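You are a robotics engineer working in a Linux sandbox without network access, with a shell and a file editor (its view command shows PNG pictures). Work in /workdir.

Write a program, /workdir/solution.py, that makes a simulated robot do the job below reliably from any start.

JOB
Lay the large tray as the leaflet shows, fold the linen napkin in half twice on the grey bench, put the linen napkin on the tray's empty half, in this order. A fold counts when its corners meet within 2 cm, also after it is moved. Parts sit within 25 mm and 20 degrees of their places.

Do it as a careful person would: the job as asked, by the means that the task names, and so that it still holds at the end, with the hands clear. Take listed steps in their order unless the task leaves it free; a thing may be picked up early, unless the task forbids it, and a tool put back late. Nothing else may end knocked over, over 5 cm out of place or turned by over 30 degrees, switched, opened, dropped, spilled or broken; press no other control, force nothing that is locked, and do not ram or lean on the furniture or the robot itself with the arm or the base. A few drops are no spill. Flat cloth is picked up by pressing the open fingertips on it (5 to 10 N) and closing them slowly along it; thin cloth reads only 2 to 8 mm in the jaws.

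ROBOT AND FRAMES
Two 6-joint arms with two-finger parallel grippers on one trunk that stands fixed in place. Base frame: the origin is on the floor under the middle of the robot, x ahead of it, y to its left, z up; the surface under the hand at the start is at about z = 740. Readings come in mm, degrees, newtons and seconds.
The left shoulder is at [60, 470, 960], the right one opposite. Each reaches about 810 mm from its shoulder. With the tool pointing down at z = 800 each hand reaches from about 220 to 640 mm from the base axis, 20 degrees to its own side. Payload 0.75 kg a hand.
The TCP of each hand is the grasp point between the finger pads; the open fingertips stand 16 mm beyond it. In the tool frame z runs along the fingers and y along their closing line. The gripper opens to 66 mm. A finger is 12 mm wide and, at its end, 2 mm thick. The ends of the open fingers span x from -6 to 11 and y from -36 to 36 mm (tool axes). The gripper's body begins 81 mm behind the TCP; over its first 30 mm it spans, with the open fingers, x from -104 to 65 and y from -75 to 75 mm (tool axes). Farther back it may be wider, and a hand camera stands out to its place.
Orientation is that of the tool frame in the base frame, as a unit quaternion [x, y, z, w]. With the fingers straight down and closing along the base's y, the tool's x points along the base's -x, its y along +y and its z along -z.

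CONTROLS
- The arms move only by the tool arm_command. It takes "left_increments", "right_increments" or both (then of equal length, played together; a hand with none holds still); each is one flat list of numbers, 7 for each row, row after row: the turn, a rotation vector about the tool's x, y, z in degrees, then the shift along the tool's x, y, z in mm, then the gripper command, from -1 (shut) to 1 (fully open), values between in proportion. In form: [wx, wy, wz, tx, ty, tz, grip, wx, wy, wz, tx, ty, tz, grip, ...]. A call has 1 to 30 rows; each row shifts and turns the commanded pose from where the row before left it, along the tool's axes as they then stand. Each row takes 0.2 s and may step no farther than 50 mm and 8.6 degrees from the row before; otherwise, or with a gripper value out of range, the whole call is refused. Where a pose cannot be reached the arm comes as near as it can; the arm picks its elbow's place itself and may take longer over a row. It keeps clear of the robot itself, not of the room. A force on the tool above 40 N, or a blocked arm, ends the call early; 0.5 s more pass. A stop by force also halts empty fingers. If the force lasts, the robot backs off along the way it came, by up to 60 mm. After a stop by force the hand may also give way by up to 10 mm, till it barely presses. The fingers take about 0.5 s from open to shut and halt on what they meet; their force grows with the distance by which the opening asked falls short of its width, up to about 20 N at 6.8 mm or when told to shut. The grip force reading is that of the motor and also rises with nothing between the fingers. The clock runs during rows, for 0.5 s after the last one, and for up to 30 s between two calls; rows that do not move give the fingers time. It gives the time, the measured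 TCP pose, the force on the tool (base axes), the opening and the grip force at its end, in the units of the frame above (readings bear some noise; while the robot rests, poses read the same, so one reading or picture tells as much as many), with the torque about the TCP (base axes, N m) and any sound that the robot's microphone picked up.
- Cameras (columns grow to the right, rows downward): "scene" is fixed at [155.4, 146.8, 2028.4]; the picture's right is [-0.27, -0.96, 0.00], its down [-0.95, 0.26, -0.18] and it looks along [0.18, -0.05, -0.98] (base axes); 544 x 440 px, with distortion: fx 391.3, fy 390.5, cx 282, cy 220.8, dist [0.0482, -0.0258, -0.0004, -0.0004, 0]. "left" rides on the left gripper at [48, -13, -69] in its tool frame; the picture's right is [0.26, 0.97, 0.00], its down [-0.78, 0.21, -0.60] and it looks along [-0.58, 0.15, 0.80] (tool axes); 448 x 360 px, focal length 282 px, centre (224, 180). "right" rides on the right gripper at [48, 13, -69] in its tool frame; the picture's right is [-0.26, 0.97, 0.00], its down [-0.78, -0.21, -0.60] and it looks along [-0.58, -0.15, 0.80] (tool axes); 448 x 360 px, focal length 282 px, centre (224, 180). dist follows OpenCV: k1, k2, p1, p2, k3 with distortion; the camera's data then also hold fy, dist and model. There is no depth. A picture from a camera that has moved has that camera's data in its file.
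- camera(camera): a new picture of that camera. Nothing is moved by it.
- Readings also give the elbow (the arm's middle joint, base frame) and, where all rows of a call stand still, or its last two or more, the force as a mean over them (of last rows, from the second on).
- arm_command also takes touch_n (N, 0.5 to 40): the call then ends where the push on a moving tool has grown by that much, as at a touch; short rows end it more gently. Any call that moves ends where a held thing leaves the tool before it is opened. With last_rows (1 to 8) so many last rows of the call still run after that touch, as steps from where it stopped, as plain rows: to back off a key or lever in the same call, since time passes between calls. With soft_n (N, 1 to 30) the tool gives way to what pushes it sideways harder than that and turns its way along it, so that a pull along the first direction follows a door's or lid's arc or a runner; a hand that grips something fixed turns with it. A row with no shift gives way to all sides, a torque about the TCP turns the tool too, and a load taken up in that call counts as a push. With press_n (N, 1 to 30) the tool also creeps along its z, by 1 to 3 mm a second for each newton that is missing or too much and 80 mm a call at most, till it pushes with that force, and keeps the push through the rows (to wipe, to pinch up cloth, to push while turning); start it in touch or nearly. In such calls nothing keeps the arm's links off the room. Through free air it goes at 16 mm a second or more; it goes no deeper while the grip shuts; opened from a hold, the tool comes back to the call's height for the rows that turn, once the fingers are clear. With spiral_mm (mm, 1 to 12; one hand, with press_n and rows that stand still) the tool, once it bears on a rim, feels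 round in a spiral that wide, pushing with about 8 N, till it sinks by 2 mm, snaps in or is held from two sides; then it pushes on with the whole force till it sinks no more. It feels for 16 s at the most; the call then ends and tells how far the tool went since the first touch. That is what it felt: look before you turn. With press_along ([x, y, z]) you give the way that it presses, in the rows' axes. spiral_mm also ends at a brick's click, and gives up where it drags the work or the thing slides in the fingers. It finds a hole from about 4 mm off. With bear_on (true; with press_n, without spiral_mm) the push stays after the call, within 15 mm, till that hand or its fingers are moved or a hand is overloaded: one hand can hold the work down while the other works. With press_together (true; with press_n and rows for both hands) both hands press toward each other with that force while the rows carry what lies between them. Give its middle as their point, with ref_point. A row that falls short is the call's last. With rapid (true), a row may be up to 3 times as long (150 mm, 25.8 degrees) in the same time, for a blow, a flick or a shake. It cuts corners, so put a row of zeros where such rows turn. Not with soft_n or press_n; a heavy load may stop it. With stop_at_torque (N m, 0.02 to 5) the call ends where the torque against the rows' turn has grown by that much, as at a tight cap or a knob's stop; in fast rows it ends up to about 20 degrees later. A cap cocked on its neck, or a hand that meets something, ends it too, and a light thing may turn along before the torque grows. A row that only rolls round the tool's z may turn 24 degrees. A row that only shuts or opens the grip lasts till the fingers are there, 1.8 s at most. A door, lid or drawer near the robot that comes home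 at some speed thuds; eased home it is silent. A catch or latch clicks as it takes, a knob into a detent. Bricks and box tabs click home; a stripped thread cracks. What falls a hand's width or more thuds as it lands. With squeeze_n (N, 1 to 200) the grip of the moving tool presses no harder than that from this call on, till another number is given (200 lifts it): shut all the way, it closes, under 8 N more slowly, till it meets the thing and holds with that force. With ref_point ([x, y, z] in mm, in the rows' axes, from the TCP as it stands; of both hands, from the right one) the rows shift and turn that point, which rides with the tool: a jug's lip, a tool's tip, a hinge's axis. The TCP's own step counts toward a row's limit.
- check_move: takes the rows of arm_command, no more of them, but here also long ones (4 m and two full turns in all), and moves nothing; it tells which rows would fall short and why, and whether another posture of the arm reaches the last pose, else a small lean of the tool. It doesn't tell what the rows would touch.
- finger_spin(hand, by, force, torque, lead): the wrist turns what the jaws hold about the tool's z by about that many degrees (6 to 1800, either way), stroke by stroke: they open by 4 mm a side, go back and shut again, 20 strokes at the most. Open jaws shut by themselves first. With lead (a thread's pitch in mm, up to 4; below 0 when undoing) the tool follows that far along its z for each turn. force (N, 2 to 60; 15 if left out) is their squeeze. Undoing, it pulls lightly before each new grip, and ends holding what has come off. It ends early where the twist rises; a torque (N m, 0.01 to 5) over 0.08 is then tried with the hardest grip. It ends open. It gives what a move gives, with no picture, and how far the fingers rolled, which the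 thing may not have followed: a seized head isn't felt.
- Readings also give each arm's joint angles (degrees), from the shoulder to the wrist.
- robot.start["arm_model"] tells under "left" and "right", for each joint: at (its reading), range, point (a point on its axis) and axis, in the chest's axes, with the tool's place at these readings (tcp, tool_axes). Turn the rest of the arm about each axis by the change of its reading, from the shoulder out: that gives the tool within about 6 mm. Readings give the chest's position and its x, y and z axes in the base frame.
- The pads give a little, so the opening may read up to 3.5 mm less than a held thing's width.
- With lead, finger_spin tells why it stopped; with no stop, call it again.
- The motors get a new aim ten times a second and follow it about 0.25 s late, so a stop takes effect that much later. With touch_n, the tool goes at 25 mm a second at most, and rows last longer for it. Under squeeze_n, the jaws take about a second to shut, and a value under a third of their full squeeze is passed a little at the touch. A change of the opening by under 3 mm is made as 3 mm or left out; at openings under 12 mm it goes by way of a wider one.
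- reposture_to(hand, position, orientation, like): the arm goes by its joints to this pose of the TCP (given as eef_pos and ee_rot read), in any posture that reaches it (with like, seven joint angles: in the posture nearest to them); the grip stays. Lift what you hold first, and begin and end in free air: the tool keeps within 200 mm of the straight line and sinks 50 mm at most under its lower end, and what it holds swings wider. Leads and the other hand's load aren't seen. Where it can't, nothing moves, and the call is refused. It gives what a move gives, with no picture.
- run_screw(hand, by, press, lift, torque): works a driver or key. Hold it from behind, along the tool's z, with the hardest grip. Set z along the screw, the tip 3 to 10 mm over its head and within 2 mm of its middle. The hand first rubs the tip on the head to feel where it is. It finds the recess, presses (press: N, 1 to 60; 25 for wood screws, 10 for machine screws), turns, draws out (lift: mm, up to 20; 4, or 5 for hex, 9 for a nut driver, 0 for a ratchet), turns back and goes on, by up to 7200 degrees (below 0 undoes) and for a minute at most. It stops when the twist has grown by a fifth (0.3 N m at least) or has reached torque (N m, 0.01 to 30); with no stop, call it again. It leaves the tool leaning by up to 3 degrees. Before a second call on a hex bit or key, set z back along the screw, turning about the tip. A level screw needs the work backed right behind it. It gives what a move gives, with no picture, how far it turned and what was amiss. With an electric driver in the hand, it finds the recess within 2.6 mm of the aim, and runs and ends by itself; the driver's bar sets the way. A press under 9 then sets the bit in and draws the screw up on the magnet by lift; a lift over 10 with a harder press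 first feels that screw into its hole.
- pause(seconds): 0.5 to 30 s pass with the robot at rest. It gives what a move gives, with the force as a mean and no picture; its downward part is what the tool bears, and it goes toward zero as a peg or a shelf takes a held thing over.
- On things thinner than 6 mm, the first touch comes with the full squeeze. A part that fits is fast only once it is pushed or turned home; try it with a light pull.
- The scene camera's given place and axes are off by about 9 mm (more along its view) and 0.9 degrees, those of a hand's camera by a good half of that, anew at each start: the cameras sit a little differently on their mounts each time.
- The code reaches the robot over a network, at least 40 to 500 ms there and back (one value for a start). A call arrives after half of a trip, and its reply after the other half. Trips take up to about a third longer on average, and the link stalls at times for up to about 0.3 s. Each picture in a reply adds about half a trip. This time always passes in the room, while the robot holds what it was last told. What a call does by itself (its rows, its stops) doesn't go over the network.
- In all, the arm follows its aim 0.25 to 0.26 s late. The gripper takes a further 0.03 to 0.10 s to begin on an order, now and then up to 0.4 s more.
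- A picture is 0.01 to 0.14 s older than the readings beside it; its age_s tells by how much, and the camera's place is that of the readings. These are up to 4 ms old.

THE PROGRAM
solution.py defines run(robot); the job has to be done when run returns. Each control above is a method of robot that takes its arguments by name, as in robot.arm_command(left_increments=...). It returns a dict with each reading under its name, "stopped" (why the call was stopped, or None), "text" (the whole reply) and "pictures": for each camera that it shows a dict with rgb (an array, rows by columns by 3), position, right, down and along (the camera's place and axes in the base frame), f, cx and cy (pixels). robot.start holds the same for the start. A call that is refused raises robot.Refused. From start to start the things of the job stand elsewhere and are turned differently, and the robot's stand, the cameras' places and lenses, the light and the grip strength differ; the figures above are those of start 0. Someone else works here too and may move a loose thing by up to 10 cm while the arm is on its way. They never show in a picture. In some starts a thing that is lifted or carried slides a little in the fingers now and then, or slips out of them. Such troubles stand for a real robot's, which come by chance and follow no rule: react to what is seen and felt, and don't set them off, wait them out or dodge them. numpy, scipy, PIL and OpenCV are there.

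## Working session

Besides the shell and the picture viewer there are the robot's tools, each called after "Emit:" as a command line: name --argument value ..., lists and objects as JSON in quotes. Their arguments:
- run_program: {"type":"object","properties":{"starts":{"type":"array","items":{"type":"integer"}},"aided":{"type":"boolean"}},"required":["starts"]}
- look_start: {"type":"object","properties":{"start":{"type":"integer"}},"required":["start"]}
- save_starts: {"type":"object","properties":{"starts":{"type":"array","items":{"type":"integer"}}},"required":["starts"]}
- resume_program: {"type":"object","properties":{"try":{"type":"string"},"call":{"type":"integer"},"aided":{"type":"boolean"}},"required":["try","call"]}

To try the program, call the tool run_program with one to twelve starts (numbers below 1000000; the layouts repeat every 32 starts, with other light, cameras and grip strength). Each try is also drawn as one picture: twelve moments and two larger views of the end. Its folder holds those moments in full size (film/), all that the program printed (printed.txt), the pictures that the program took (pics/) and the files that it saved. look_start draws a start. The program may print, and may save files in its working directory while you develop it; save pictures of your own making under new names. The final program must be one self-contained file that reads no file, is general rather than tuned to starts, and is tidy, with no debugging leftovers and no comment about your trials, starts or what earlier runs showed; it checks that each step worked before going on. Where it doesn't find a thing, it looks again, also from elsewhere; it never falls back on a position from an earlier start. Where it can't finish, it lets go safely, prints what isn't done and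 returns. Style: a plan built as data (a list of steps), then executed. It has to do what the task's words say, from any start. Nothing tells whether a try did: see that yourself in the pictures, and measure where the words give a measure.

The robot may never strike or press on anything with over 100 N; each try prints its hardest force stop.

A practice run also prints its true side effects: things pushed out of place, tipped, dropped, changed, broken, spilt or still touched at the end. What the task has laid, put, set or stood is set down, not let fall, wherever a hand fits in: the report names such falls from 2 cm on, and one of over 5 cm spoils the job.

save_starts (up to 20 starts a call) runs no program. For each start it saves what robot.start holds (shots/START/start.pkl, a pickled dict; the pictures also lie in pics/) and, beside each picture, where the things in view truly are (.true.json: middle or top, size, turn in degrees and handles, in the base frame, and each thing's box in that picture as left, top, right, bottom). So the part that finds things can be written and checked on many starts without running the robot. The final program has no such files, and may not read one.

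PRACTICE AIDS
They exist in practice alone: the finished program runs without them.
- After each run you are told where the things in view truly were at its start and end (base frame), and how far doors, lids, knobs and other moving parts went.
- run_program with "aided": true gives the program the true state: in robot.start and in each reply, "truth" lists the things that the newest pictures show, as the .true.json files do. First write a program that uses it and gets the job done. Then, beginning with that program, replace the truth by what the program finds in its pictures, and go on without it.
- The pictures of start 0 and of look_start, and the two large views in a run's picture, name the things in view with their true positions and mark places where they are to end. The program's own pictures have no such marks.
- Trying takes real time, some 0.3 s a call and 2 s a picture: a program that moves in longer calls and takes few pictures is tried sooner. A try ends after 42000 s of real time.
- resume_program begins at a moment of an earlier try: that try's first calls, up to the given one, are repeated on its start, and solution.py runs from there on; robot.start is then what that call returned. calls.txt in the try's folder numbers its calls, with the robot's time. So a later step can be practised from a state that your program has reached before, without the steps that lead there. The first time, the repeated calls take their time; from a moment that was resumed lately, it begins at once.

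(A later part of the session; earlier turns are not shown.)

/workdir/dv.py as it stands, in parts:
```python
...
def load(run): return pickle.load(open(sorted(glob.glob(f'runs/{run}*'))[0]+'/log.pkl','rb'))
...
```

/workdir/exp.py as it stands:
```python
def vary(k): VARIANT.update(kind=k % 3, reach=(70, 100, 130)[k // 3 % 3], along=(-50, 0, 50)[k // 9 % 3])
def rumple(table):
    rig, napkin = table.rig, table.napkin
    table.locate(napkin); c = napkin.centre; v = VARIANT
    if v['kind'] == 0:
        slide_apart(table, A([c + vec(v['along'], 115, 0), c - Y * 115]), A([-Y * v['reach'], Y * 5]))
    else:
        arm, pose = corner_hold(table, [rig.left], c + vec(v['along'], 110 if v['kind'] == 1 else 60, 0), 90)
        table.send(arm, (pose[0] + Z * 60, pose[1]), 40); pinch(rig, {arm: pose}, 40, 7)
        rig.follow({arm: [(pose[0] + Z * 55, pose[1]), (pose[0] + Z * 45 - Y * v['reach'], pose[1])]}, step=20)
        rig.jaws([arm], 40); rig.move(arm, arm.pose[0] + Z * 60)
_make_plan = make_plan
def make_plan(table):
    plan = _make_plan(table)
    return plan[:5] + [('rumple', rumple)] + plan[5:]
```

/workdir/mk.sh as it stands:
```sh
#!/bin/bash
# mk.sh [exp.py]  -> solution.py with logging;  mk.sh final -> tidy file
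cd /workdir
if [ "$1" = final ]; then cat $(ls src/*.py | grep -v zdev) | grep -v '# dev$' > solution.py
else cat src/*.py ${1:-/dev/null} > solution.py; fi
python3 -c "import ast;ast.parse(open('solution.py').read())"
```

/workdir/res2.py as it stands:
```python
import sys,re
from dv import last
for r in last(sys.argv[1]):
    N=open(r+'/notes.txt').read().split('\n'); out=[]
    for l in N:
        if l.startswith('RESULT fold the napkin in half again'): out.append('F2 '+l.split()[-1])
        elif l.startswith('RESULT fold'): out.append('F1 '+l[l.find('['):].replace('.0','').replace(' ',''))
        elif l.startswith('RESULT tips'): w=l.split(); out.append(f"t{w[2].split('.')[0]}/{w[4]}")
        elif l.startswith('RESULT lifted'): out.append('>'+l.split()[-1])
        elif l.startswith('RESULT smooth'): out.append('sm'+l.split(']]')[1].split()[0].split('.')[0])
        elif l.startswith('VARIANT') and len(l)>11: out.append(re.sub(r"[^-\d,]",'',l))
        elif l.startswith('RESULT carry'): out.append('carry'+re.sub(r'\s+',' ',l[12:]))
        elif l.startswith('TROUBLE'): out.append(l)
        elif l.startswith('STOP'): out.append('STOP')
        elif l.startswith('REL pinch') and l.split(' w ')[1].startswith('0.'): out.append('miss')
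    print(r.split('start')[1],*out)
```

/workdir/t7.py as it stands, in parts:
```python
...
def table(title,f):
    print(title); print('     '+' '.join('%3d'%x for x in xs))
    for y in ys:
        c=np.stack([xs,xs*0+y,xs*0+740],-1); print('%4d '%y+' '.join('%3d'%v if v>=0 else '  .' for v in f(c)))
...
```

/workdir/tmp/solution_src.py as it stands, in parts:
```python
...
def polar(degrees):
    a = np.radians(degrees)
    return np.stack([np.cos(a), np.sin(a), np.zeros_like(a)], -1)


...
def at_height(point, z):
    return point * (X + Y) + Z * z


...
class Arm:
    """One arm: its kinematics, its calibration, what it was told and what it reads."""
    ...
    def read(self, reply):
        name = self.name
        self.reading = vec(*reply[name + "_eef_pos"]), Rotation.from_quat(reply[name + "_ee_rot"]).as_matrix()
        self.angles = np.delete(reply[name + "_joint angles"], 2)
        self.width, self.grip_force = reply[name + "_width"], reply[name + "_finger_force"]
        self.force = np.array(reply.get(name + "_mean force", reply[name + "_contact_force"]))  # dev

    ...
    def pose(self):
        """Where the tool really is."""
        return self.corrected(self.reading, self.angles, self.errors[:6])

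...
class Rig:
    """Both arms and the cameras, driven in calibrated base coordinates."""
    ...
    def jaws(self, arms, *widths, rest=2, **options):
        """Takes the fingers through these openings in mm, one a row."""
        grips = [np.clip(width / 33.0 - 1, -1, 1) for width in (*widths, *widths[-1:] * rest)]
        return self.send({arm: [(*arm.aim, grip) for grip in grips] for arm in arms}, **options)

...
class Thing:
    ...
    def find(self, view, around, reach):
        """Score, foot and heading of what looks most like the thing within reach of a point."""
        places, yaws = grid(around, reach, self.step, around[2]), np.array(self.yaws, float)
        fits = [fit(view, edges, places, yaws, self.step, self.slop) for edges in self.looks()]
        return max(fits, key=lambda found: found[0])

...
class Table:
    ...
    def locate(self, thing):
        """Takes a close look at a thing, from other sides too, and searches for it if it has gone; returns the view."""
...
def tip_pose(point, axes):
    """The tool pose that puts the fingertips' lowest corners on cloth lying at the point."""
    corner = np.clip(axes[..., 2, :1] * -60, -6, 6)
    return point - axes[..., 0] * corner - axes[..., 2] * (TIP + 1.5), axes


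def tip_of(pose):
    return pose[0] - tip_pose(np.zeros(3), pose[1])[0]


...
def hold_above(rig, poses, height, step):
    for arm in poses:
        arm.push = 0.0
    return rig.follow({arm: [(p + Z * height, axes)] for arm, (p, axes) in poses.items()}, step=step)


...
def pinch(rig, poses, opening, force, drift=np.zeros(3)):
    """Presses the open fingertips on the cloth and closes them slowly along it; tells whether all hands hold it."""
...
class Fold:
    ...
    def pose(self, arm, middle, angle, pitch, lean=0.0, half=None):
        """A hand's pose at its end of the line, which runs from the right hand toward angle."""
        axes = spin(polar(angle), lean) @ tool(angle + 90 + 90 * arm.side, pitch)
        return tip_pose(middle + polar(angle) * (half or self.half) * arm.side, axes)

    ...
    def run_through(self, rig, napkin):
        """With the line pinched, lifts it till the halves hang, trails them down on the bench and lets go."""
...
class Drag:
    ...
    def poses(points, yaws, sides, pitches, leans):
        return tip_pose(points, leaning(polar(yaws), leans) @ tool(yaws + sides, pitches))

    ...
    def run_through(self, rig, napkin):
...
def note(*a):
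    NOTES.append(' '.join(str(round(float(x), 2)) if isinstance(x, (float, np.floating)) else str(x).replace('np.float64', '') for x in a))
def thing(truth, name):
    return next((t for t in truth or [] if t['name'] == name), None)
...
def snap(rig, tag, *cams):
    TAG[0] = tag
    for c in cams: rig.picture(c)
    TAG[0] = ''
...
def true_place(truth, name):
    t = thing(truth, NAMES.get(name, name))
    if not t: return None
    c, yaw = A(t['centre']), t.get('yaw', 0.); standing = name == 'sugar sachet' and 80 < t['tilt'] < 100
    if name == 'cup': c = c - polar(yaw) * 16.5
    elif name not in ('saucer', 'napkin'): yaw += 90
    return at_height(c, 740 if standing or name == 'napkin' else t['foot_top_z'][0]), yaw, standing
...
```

View /workdir/tmp/a.png

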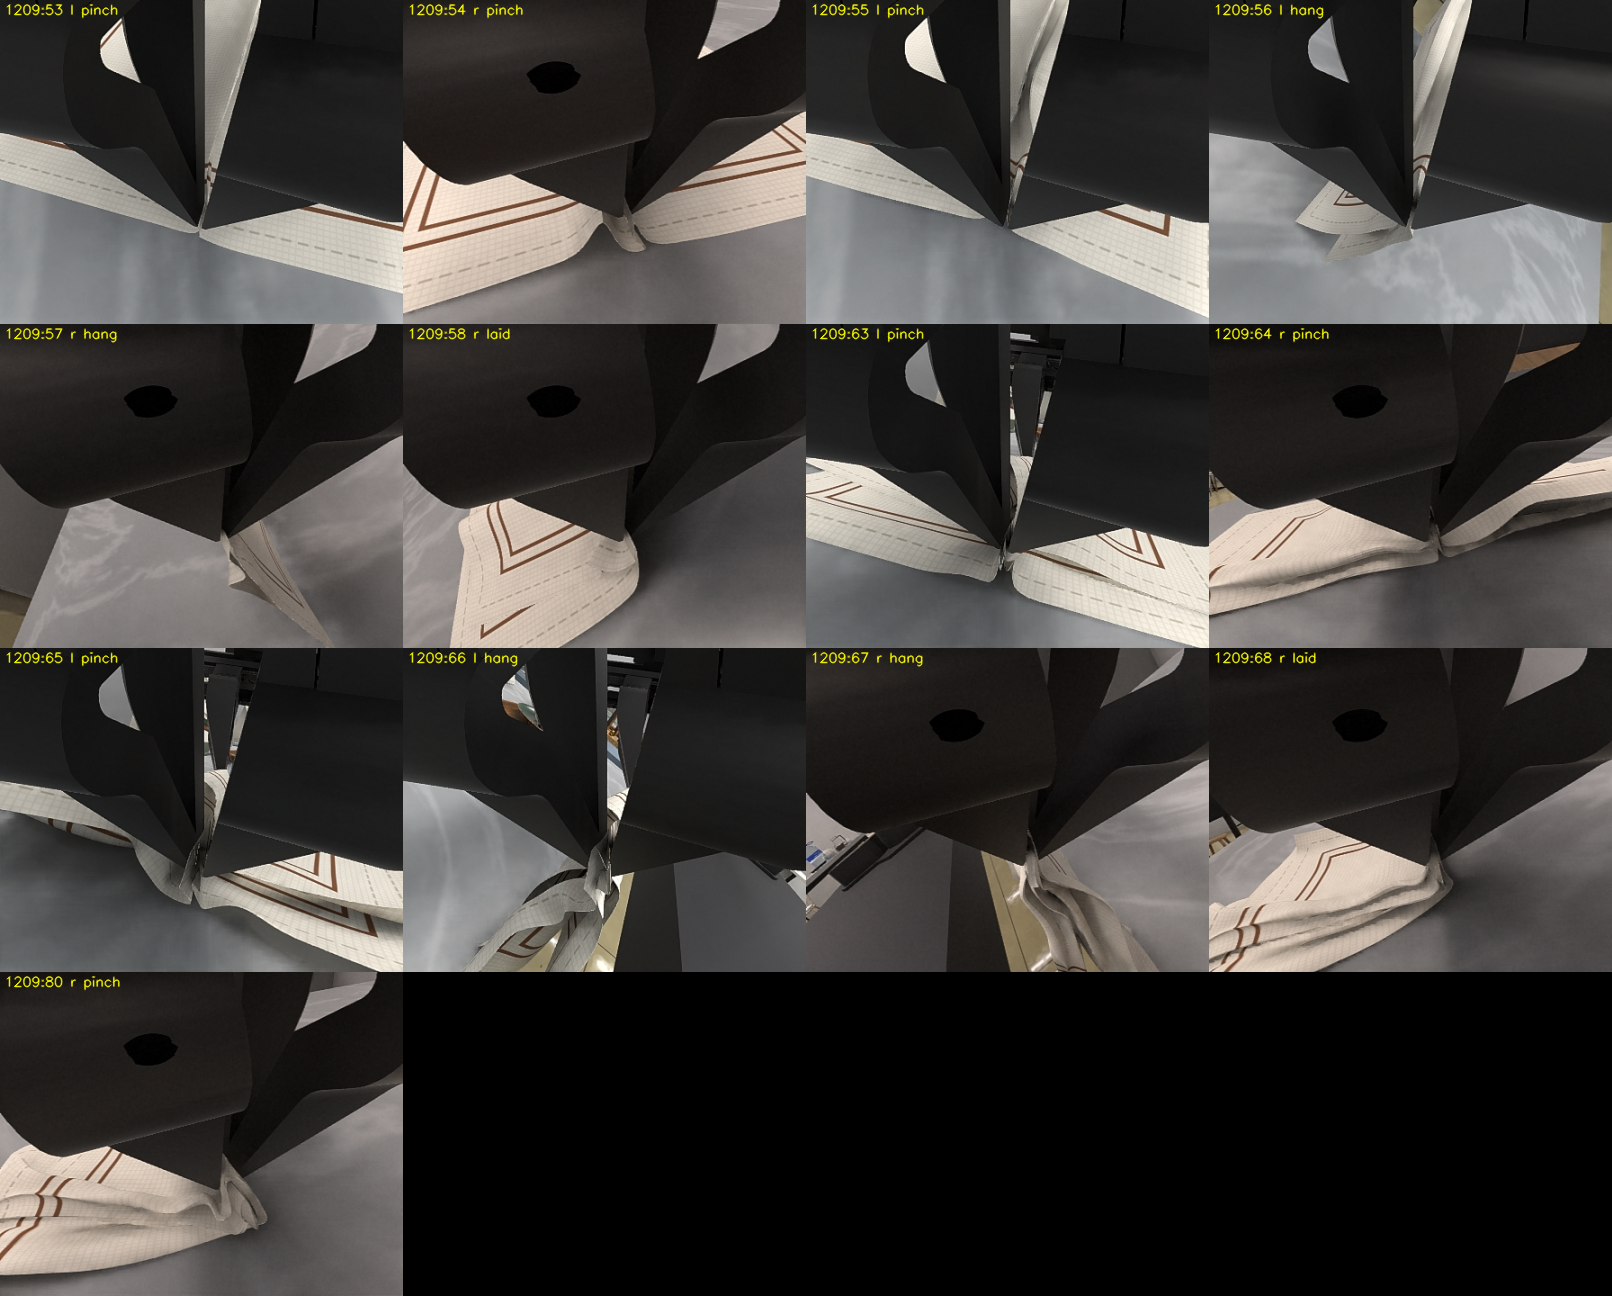

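```bash
cd /workdir && grep -n "def slide_apart" -A32 src_058/f_cloth.py; grep -n "def smooth_out" -A26 src_058/g_plan.py; python3 res2.py 058 | cut -c1-200; python3 res2.py 059 | cut -c1-200; ls runs | grep -E "^0(5[4-7]|6[0-3]|65|67)"
```

```text
363:def slide_apart(table, starts, strokes):
364-    """Each hand presses its fingertips on the cloth at its start and slides the cloth along by its stroke."""
365-    rig = table.rig
366-    poses = dict(corner_hold(table, [arm], start, 0, stroke=stroke)
367-                 for arm, start, stroke in zip(rig.arms, starts, strokes))
368-    rig.travel({arm: (position + Z * 80, axes) for arm, (position, axes) in poses.items()}, table.blocks())
369-    descend(rig, poses, 12)
370-    press(rig, poses, 7)
371-    ends = {arm: (poses[arm][0] + stroke, poses[arm][1]) for arm, stroke in zip(rig.arms, strokes)}
372-    rig.follow({arm: [end] for arm, end in ends.items()}, step=8, touching=True)
373-    show(rig, "slid apart", *rig.arms)  # dev
374-    hold_above(rig, ends, 40, 8)
375-
376-
377-def slide_together(table, arm, tips):
378-    """Presses one fingertip on each of two tips of cloth, a little way inward, and slides them toward each other."""
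379-    rig, opening = table.rig, min(gap(*tips) + 8, 60)
380-    _, pose = corner_hold(table, [arm], tips.mean(0) + polar(table.napkin.yaw - 45) * 6.5, heading(tips[1] - tips[0]))
381-    table.send(arm, (pose[0] + Z * 60, pose[1]), opening)
382-    descend(rig, {arm: pose}, opening)
383-    press(rig, {arm: pose}, 7)
384-    snap(rig, "slide", arm.name); before = {arm: arm.pose}  # dev
385-    rig.jaws([arm], *np.linspace(opening, 13.5, int(opening / 4) - 2)[1:])
386-    note_pinch(rig, {arm: pose}, before); snap(rig, "slid", arm.name)  # dev
387-    hold_above(rig, {arm: pose}, 40, 8)
388-    table.napkin.slides += 1
19:def smooth_out(table):
20-    """If the napkin has got rumpled, draws opposite corners back to where they lay till it is seen to lie flat."""
21-    napkin, centre, yaw = table.napkin, table.napkin.centre, wrap(table.napkin.yaw, 90)
22-    places = napkin.outline(centre, yaw) * (X + Y) + Z * BENCH_Z
23-    for _ in range(6):
24-        TAG[0] = "smooth"  # dev
25-        view = table.look_at(centre, napkin.distance, 0, napkin.pitches[0])
26-        if table.see(napkin, view, centre, 130) and napkin.shortfall(napkin.corners) < 6:
27-            return
28-        napkin.centre, napkin.yaw = centre, yaw
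29-        corners = napkin.extremes(table.overview())
30-        note("RESULT smooth", corners[:, :2].round().tolist(), napkin.shortfall(corners), gap(corners, places)); cloth(table.rig, "rumpled")  # dev
31-        if napkin.shortfall(corners) < 18:
32-            return
33-        pair = min([0, 2], [1, 3], key=lambda pair: gap(*corners[pair]))
34-        starts = corners[pair] + unit(corners.mean(0) - corners[pair]) * 14
35-        slide_apart(table, starts, places[pair] + unit(centre - places[pair]) * 18 - starts)
36-
37-
38-def fold(table, action, following):
39-    table.locate(table.napkin)
40-    take_napkin(table, action, following)
41-
42-
43-def even_out(table):
44-    """Looks closely whether the four corners meet, and slides them together for as long as they do not."""
45-    rig, napkin, spread = table.rig, table.napkin, np.inf
352 2,70,-50 sm152 sm135 sm135 sm199 sm163 sm83 STOP TROUBLE fold the napkin in half the napkin cannot be made out anywhere
353 0,130,0 sm74 sm86 sm103 sm147 sm134 sm163 TROUBLE fold the napkin in half the napkin cannot be made out anywhere
354 2,130,-50 sm231 sm245 sm177 sm228 sm205 sm226 TROUBLE fold the napkin in half the napkin cannot be made out anywhere
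355 0,70,0 STOP sm43 sm37 sm63 sm63 sm87 sm120 TROUBLE fold the napkin in half the napkin cannot be made out anywhere
360 0,100,0 STOP STOP sm65 sm108 sm154 sm149 sm170 sm137 TROUBLE fold the napkin in half the napkin cannot be made out anywhere
361 0,70,0 STOP sm78 sm45 sm53 sm50 sm87 sm104 TROUBLE fold the napkin in half the napkin cannot be made out anywhere
362 2,130,50 STOP sm101 sm125 sm201 sm142 sm144 TROUBLE see that the napkin lies flat no hand reaches the napkin's corner
363 0,70,50 sm35 sm24 sm24 sm22 sm24 sm22 F1 [17,27,27,17] F2 29 t15/29 t25/22 t28/18 tNone/20 carry [-6.1 -1.7 0. ] -9.47 t34/43 t12/30
366 1,70,-50 sm101 sm68 sm94 sm129 sm182 sm159 TROUBLE fold the napkin in half the napkin cannot be made out anywhere
367 1,70,-50 sm58 sm62 sm132 sm128 sm210 sm206 TROUBLE see that the napkin lies flat no hand reaches the napkin's corner
384 F1 [16,11,11,16] F2 14 t6/14 carry [ 2.4 -6. 0. ] -4.58 t15/15 t9/12
385 F1 [17,18,18,17] F2 17 t18/17 t14/16 carry [-10.6 -3.2 0. ] -3.52 t19/18 t18/18
386 F1 [5,4,4,5] F2 16 t9/16 carry [-7. -7.6 0. ] -11.88 t12/12
387 F1 [3,3,3,3] F2 12 t15/12 t7/4 carry [-16. -11.2 0. ] -10.01 t12/13
388 F1 [5,10,10,5] F2 15 t15/15 t5/10 carry [ 1. -5.8 0. ] -2.9 t5/11
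389 F1 [15,14,14,15] F2 15 t13/15 carry [-14. -18.8 0. ] -2.31 t12/15
390 F1 [4,5,5,4] F2 13 t14/13 carry [-15.6 -3.9 0. ] 6.41 t13/13
391 STOP F1 [5,7,7,5] F2 8 t10/8 carry [-3.4 2.3 0. ] -2.3 t19/12 t11/7
392 F1 [13,10,10,13] F2 9 t9/9 carry [-5.5 -0.7 0. ] 3.09 t9/13
393 F1 [16,17,17,16] F2 41 tNone/41 tNone/41 tNone/41 tNone/41 carry [-17.2 -13.9 0. ] 4.04 t34/34 t24/24 t23/24 t19/21
394 F1 [14,14,14,14] F2 30 t25/30 t16/17 carry [ 0.6 -7. 0. ] -7.45 t18/18 t13/9
399 STOP TROUBLE fold the napkin in half the napkin cannot be made out anywhere
054_start335
055_start335
056_start335
057_start335
060_start399
061_start399
062_start399
063_start399
065_start427
```

```bash
cd /workdir && cat > t92.py <<'EOF'
import glob,re,numpy as np
rows=[]
for f in sorted(glob.glob('runs/*/notes.txt')):
    run=f.split('/')[1]
    if int(run[:3])<39 or run[:3] in ('058','046'): continue
    T=open(f).read(); i=T.find('plan fold'); j=T.find('RESULT fold the napkin in half ')
    if i<0 or j<0: continue
    seg=T[i:j]; P=re.findall(r'REL pinch (\w) level (\S+) (\S+) shift (\S+) (\S+) z (\S+) F (\S+) w (\S+)',seg)[:2]
    res=[float(x) for x in re.findall(r'[\d.]+',T[j:].split('\n')[0].split('[')[1])]
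    own=np.array(eval(re.findall(r'napkin seen (\[\[.*?\]\])',seg)[-1])); 
    for p,o in zip(P,res[:2]): rows.append((int(run.split('start')[1]),p[0]=='l',*map(float,p[1:]),o))
R=np.array(rows); np.set_printoptions(precision=1,suppress=True,linewidth=200); print(len(R))
for s in (1,0):
    m=R[:,1]==s; print('left' if s else 'right','level0 level1 shift0 shift1 z F w off'); print(np.percentile(R[m,2:],[0,5,25,50,75,95,100],axis=0))
print(R[R[:,7]<13])
print(np.corrcoef(R[:,2:].T)[-1].round(2))
EOF
python3 t92.py; grep -c . runs/078_start1209/calls.txt; awk '$4=="camera"{n++; if(n>=51&&n<=56) print n-1,$0}' runs/078_start1209/calls.txt | cut -c1-80; cat mkres2.py | head -30
```

```text
206
left level0 level1 shift0 shift1 z F w off
[[-0.2 -0.7 -1.2 -1.8 -0.8  8.   1.5  1. ]
 [-0.1 -0.3 -0.8 -0.9 -0.5 11.   1.6  2. ]
 [ 0.  -0.1 -0.1 -0.1 -0.3 15.   1.7  2.5]
 [ 0.1  0.   0.4  0.7  0.  17.   1.8  5. ]
 [ 0.1  0.1  0.9  1.4  0.3 18.   2.2 10. ]
 [ 0.2  0.3  1.4  2.1  0.8 19.9  3.  16.9]
 [ 0.2  0.3  2.1  3.3  1.  25.   4.9 57. ]]
right level0 level1 shift0 shift1 z F w off
[[-0.2 -0.4 -1.4 -1.8 -0.9 11.   1.4  1. ]
 [-0.2 -0.4 -0.7 -0.6 -0.4 12.1  1.6  2. ]
 [-0.  -0.1  0.3  0.3  0.2 16.   1.7  4. ]
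 [ 0.1  0.   0.8  0.9  0.5 17.   1.9  5. ]
 [ 0.1  0.1  1.2  1.6  0.9 18.   2.3  9. ]
 [ 0.2  0.4  1.8  3.2  1.6 19.   3.1 15. ]
 [ 0.2  0.5  2.5  4.4  1.9 22.   4.8 24. ]]
[[ 194.     1.     0.1   -0.1    1.3   -0.9   -0.6   12.     1.6    2. ]
 [ 202.     0.     0.1    0.1    1.     0.8    0.    11.     1.6    1. ]
 [ 260.     0.     0.1   -0.     0.3   -0.4   -0.6   11.     2.3    2. ]
 [ 264.     1.    -0.1   -0.    -0.2   -0.5    0.5   12.     3.     2. ]
 [ 265.     1.     0.     0.1    1.3    0.8   -0.2   12.     1.7    7. ]
 [ 320.     1.     0.2    0.3    2.1   -0.7   -0.    11.     1.7   15. ]
 [ 324.     1.    -0.1   -0.2   -0.9    0.2   -0.2   11.     2.     6. ]
 [ 425.     1.     0.    -0.2    0.6    0.7   -0.5   11.     1.6    3. ]
 [ 426.     1.     0.1   -0.2    1.1   -0.1    0.5   12.     2.     6. ]
 [ 428.     1.     0.     0.     0.2    2.     0.3   12.     1.9    2. ]
 [ 466.     0.     0.1   -0.2    1.1    0.5    1.6   12.     2.1    4. ]
 [ 594.     1.     0.2    0.2    1.4   -0.    -0.5    9.     1.6    6. ]
 [1042.     1.    -0.1   -0.2    0.4   -0.7   -0.5    8.     1.6    2. ]
 [1045.     1.     0.1    0.1   -0.    -1.3   -0.8    8.     1.6    2. ]
 [1077.     0.     0.1    0.1    1.6   -0.2    0.8   12.     1.7    6. ]
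 [1106.     0.     0.2   -0.    -0.6   -1.8    0.6   11.     2.     4. ]
 [1204.     1.    -0.2   -0.3    0.6    2.4    0.3    8.     1.7   22. ]
 [1209.     1.     0.1   -0.     0.9    1.7    0.4   10.     1.5   57. ]
 [1211.     0.    -0.1    0.1    0.9    1.    -0.3   11.     1.6    5. ]]
[-0.  -0.   0.   0.   0.  -0.1 -0.1  1. ]
359
50 148 324.2 s camera
51 151 337.4 s camera
52 152 337.7 s camera
53 159 355.5 s camera
54 160 355.8 s camera
55 171 376.4 s camera
# mkres2.py run:start ... -> expres.py: resume right after the fingers have shut in fold 2
from dv import *
import base64,re,zlib
def nums(s): return [float(x) for x in re.findall(r'-?\d+\.?\d*',s)]
S={}
for a in sys.argv[1:]:
    run,s=a.split(':'); r=f'runs/{run}_start{s}'
    L=pickle.load(open(r+'/log.pkl','rb')); N=open(r+'/notes.txt').read().split('\n'); C=pickle.load(open(r+'/calls.pkl','rb'))
    laid=[i for i,l in enumerate(L) if l['tag']=='laid'][1]; i=max(k for k in range(laid) if L[k]['tag']=='pinch')
    plan=nums([l for l in N if l.startswith('plan fold')][1])
    calls=[l.split() for l in open(r+'/calls.txt')]; cam=[c for c in calls if c[3]=='camera'][i]; prev=[c for c in calls if int(c[0])<int(cam[0]) and c[3]=='arm_command'][-1]
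    k=min(range(len(C)),key=lambda k:abs(C[k]['reply']['time_s']-float(prev[1])))
    k0=max(j for j in range(k) if C[j]['arms']['left']['push']==0)
    tips={n:at_height(tip_of(arm_of(C[k0+1],n).pose),740) for n in ('left','right')}
    S[tuple(np.round(L[i]['arms']['right']['reading'][0]).tolist())]=dict(arms=L[i]['arms'],scene=L[i]['scene_error'],plan=plan,tips=tips)
    print(f'{run}_start{s}',prev[0],prev[1],tips)
open('expres.py','w').write(f'''
import base64,zlib
STATE=pickle.loads(zlib.decompress(base64.b64decode({base64.b64encode(zlib.compress(pickle.dumps(S)))!r})))
def _init(self, robot):
    self.robot=robot; p=A(robot.start['right_eef_pos']); st=self.st=STATE[min(STATE,key=lambda k:np.linalg.norm(A(k)-p))]
    self.left,self.right=Arm.__new__(Arm),Arm.__new__(Arm); self.left.__dict__.update(st['arms']['left']); self.right.__dict__.update(st['arms']['right'])
    self.arms=self.left,self.right; self.scene_error=st['scene']; self.reply=robot.start
Rig.__init__=_init
def begin(table): note('VARIANT',{{}})
def RESUMED(fold, share): return share==1
def goon(table,f):
    rig=table.rig; p=rig.st['plan']; f.angle,f.end,f.end_angle,f.half=p[3],A(p[4:7]),p[7],p[-1]; f.ahead=polar(f.end_angle-90); f.top=f.end-f.ahead*p[-2]+Z*(f.drop+14)
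    f.hands={{rig.left:A(p[8:11]),rig.right:A(p[11:14])}}; table.napkin.folds=1
    poses={{a:tip_pose(rig.st['tips'][a.name],f.pose(a,f.end,f.angle,f.hands[a][0])[1]) for a in rig.arms}}
```

```bash
cd /workdir && cat > mkres5.py <<'EOF'
# mkres5.py body.py run:start:picidx ... -> expres.py; resume just after that picture of the first pinch of fold 1
from dv import *
import base64,zlib,re
def nums(s): return [float(x) for x in re.findall(r'-?\d+\.?\d*',s)]
S={}; body=open(sys.argv[1]).read()
for a in sys.argv[2:]:
    run,s,i=a.split(':'); r=f'runs/{run}_start{s}'; i=int(i)
    L=pickle.load(open(r+'/log.pkl','rb')); N=open(r+'/notes.txt').read().split('\n')
    cam=[c for c in (l.split() for l in open(r+'/calls.txt')) if c[3]=='camera'][i]
    P={}
    for l in L[:i+1]:
        for n in ('leaflet','tray','saucer','cup','sugar sachet','sugar holder'):
            p=true_place(l['truth'],n)
            if p: P[n]=p
    before=N[:next(k for k,l in enumerate(N) if l.startswith(f'pic {i} '))]
    plan=nums([l for l in before if l.startswith('plan fold')][-1])
    front=float(next(l for l in N if l.startswith('front ')).split()[1])-3
    S[tuple(np.round(np.r_[L[i]['arms']['right']['reading'][0],L[i]['arms']['left']['reading'][0]]).tolist())]=dict(arms=L[i]['arms'],scene=L[i]['scene_error'],P=P,plan=plan,front=front)
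    print(r,'call',int(cam[0]),L[i]['tag'],plan)
open('expres.py','w').write(f'''
import base64,zlib
STATE=pickle.loads(zlib.decompress(base64.b64decode({base64.b64encode(zlib.compress(pickle.dumps(S)))!r})))
def _init(self, robot):
    self.robot=robot; p=np.r_[robot.start['right_eef_pos'],robot.start['left_eef_pos']]; st=self.st=STATE[min(STATE,key=lambda k:np.linalg.norm(A(k)-p))]
    self.left,self.right=Arm.__new__(Arm),Arm.__new__(Arm); self.left.__dict__.update(st['arms']['left']); self.right.__dict__.update(st['arms']['right'])
    self.arms=self.left,self.right; self.scene_error=st['scene']; self.reply=robot.start
Rig.__init__=_init
def begin(table):
    note('VARIANT',{{}}); st=table.rig.st
    for t in table.solids:
        if t.name in st['P']: t.centre,t.yaw=st['P'][t.name][:2]
    table.sachet.standing=st['P']['sugar sachet'][2]; table.front=st['front']
def restore(table,f):
    rig=table.rig; p=rig.st['plan']; f.angle,f.end,f.end_angle,f.half=p[3],A(p[4:7]),p[7],p[-1]; f.ahead=polar(f.end_angle-90 if f.end_angle<90 else f.end_angle-270); f.top=f.end-f.ahead*p[-2]+Z*(f.drop+14)
    f.hands={{rig.left:A(p[8:12]),rig.right:A(p[12:16])}}; table.napkin.centre,table.napkin.yaw=A(p[:3]),p[3]
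    for a in rig.arms: a.push=0.0
    return {{a:tip_pose(at_height(tip_of(a.pose),740),f.pose(a,f.end,f.angle,f.hands[a][0])[1]) for a in rig.arms}}
'''+body)
EOF
cat > bodyB.py <<'EOF'
def tell(table, what, cam):
    snap(table.rig, what, cam); t=thing(table.rig.truth,'linen napkin')
    if t: print(what, A(t['own_corners']).astype(int).tolist(), t['top_z'], [a.width for a in table.rig.arms])
def retry(table,f):
    rig=table.rig; poses=restore(table,f); arm=rig.left
    hold_above(rig,poses,3,2); hold_above(rig,poses,25,6); tell(table,'raised','left')
    hold_above(rig,poses,4,8); rig.jaws([arm],OPEN); hold_above(rig,{arm:poses[arm]},60,10); tell(table,'opened','left')
    p,axes=poses[arm]; q=(p-polar(f.angle)*IN,axes)
    pinch(rig,{arm:q},OPEN,11); tell(table,'pinched','left')
    poses[arm]=q; hold_above(rig,poses,3,2); hold_above(rig,poses,25,6)
    f.run_through(rig,table.napkin); table.locate(table.napkin); tell(table,'folded','right')
OPEN,IN=66,0
_make_plan=make_plan
def make_plan(table):
    plan=_make_plan(table); return [('fold the napkin in half',retry,plan[5][2])]+plan[6:8]
EOF
python3 mkres5.py bodyB.py 078:1209:54 && ./mk.sh expres.py
```

```text
runs/078_start1209 call 160 pinch [492.8, 4.9, 740.0, 99.92, 440.0, 40.0, 740.0, 15.0, -4.0, -4.0, 30.0, -30.0, 12.0, 12.0, 30.0, 30.0, 7.73, 185.0, 124.0]
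```

Emit:
resume_program --try "078_start1209" --call 160 --aided true

```text
start 1209: the program ran to its end; ended at 619 s after 142 calls; force stops 0; side effects: none; picture: runs/079_start1209/film.png
truly, at the start (base frame, mm): green saucer middle [378.0, 326.0, 751.0], turned 154.0 degrees; green cup middle [580.0, 347.0, 771.0], turned -50.0 degrees; sugar sachet middle [618.0, -240.0, 781.0], turned -82.0 degrees; linen napkin middle [491.0, 11.0, 740.0], its own corners [[333.0, 131.0, 740.0], [371.0, -147.0, 740.0], [649.0, -109.0, 740.0], [611.0, 169.0, 740.0]], 100% lying open; grey bench top [610.0, -100.0, 740.0], turned -90.0 degrees; tray's empty half top [440.0, -282.0, 748.0], turned -90.0 degrees; microwave timer dial middle [600.0, 876.0, 1007.0], turned to 0.0 degrees (shut 0.0, open 300.0)
truly, at the end (base frame, mm): green saucer middle [473.0, -446.0, 759.0], turned 157.0 degrees; green cup middle [453.0, -447.0, 786.0], turned 175.0 degrees; sugar sachet middle [357.0, -450.0, 750.0], turned 179.0 degrees; linen napkin middle [440.0, 19.0, 746.0], its own corners [[401.0, 82.0, 740.0], [397.0, 77.0, 741.0], [399.0, 77.0, 740.0], [392.0, 75.0, 741.0]], 17% lying open; grey bench top [610.0, -100.0, 740.0], turned -90.0 degrees; tray's empty half top [440.0, -282.0, 748.0], turned -90.0 degrees; large wooden tray middle [440.0, -365.0, 748.0], turned -90.0 degrees
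truly, parts that move: microwave timer dial turns from 0 (shut) to 300 (open) degrees: 0 at the start, 0 to 0 on the way, 0 at the end
raised [[360, 126, 740], [412, -149, 742], [620, -118, 740], [582, 160, 740]] 754.0 [0.0, 2.0]
opened [[359, 125, 740], [415, -149, 743], [622, -116, 740], [582, 161, 740]] 753.0 [65.8, 2.0]
pinched [[387, 139, 740], [411, -141, 742], [621, -103, 742], [546, 166, 740]] 754.0 [1.8, 2.0]
folded [[558, 163, 740], [283, 112, 741], [286, 104, 740], [562, 149, 740]] 753.0 [13.5, 65.8]
```

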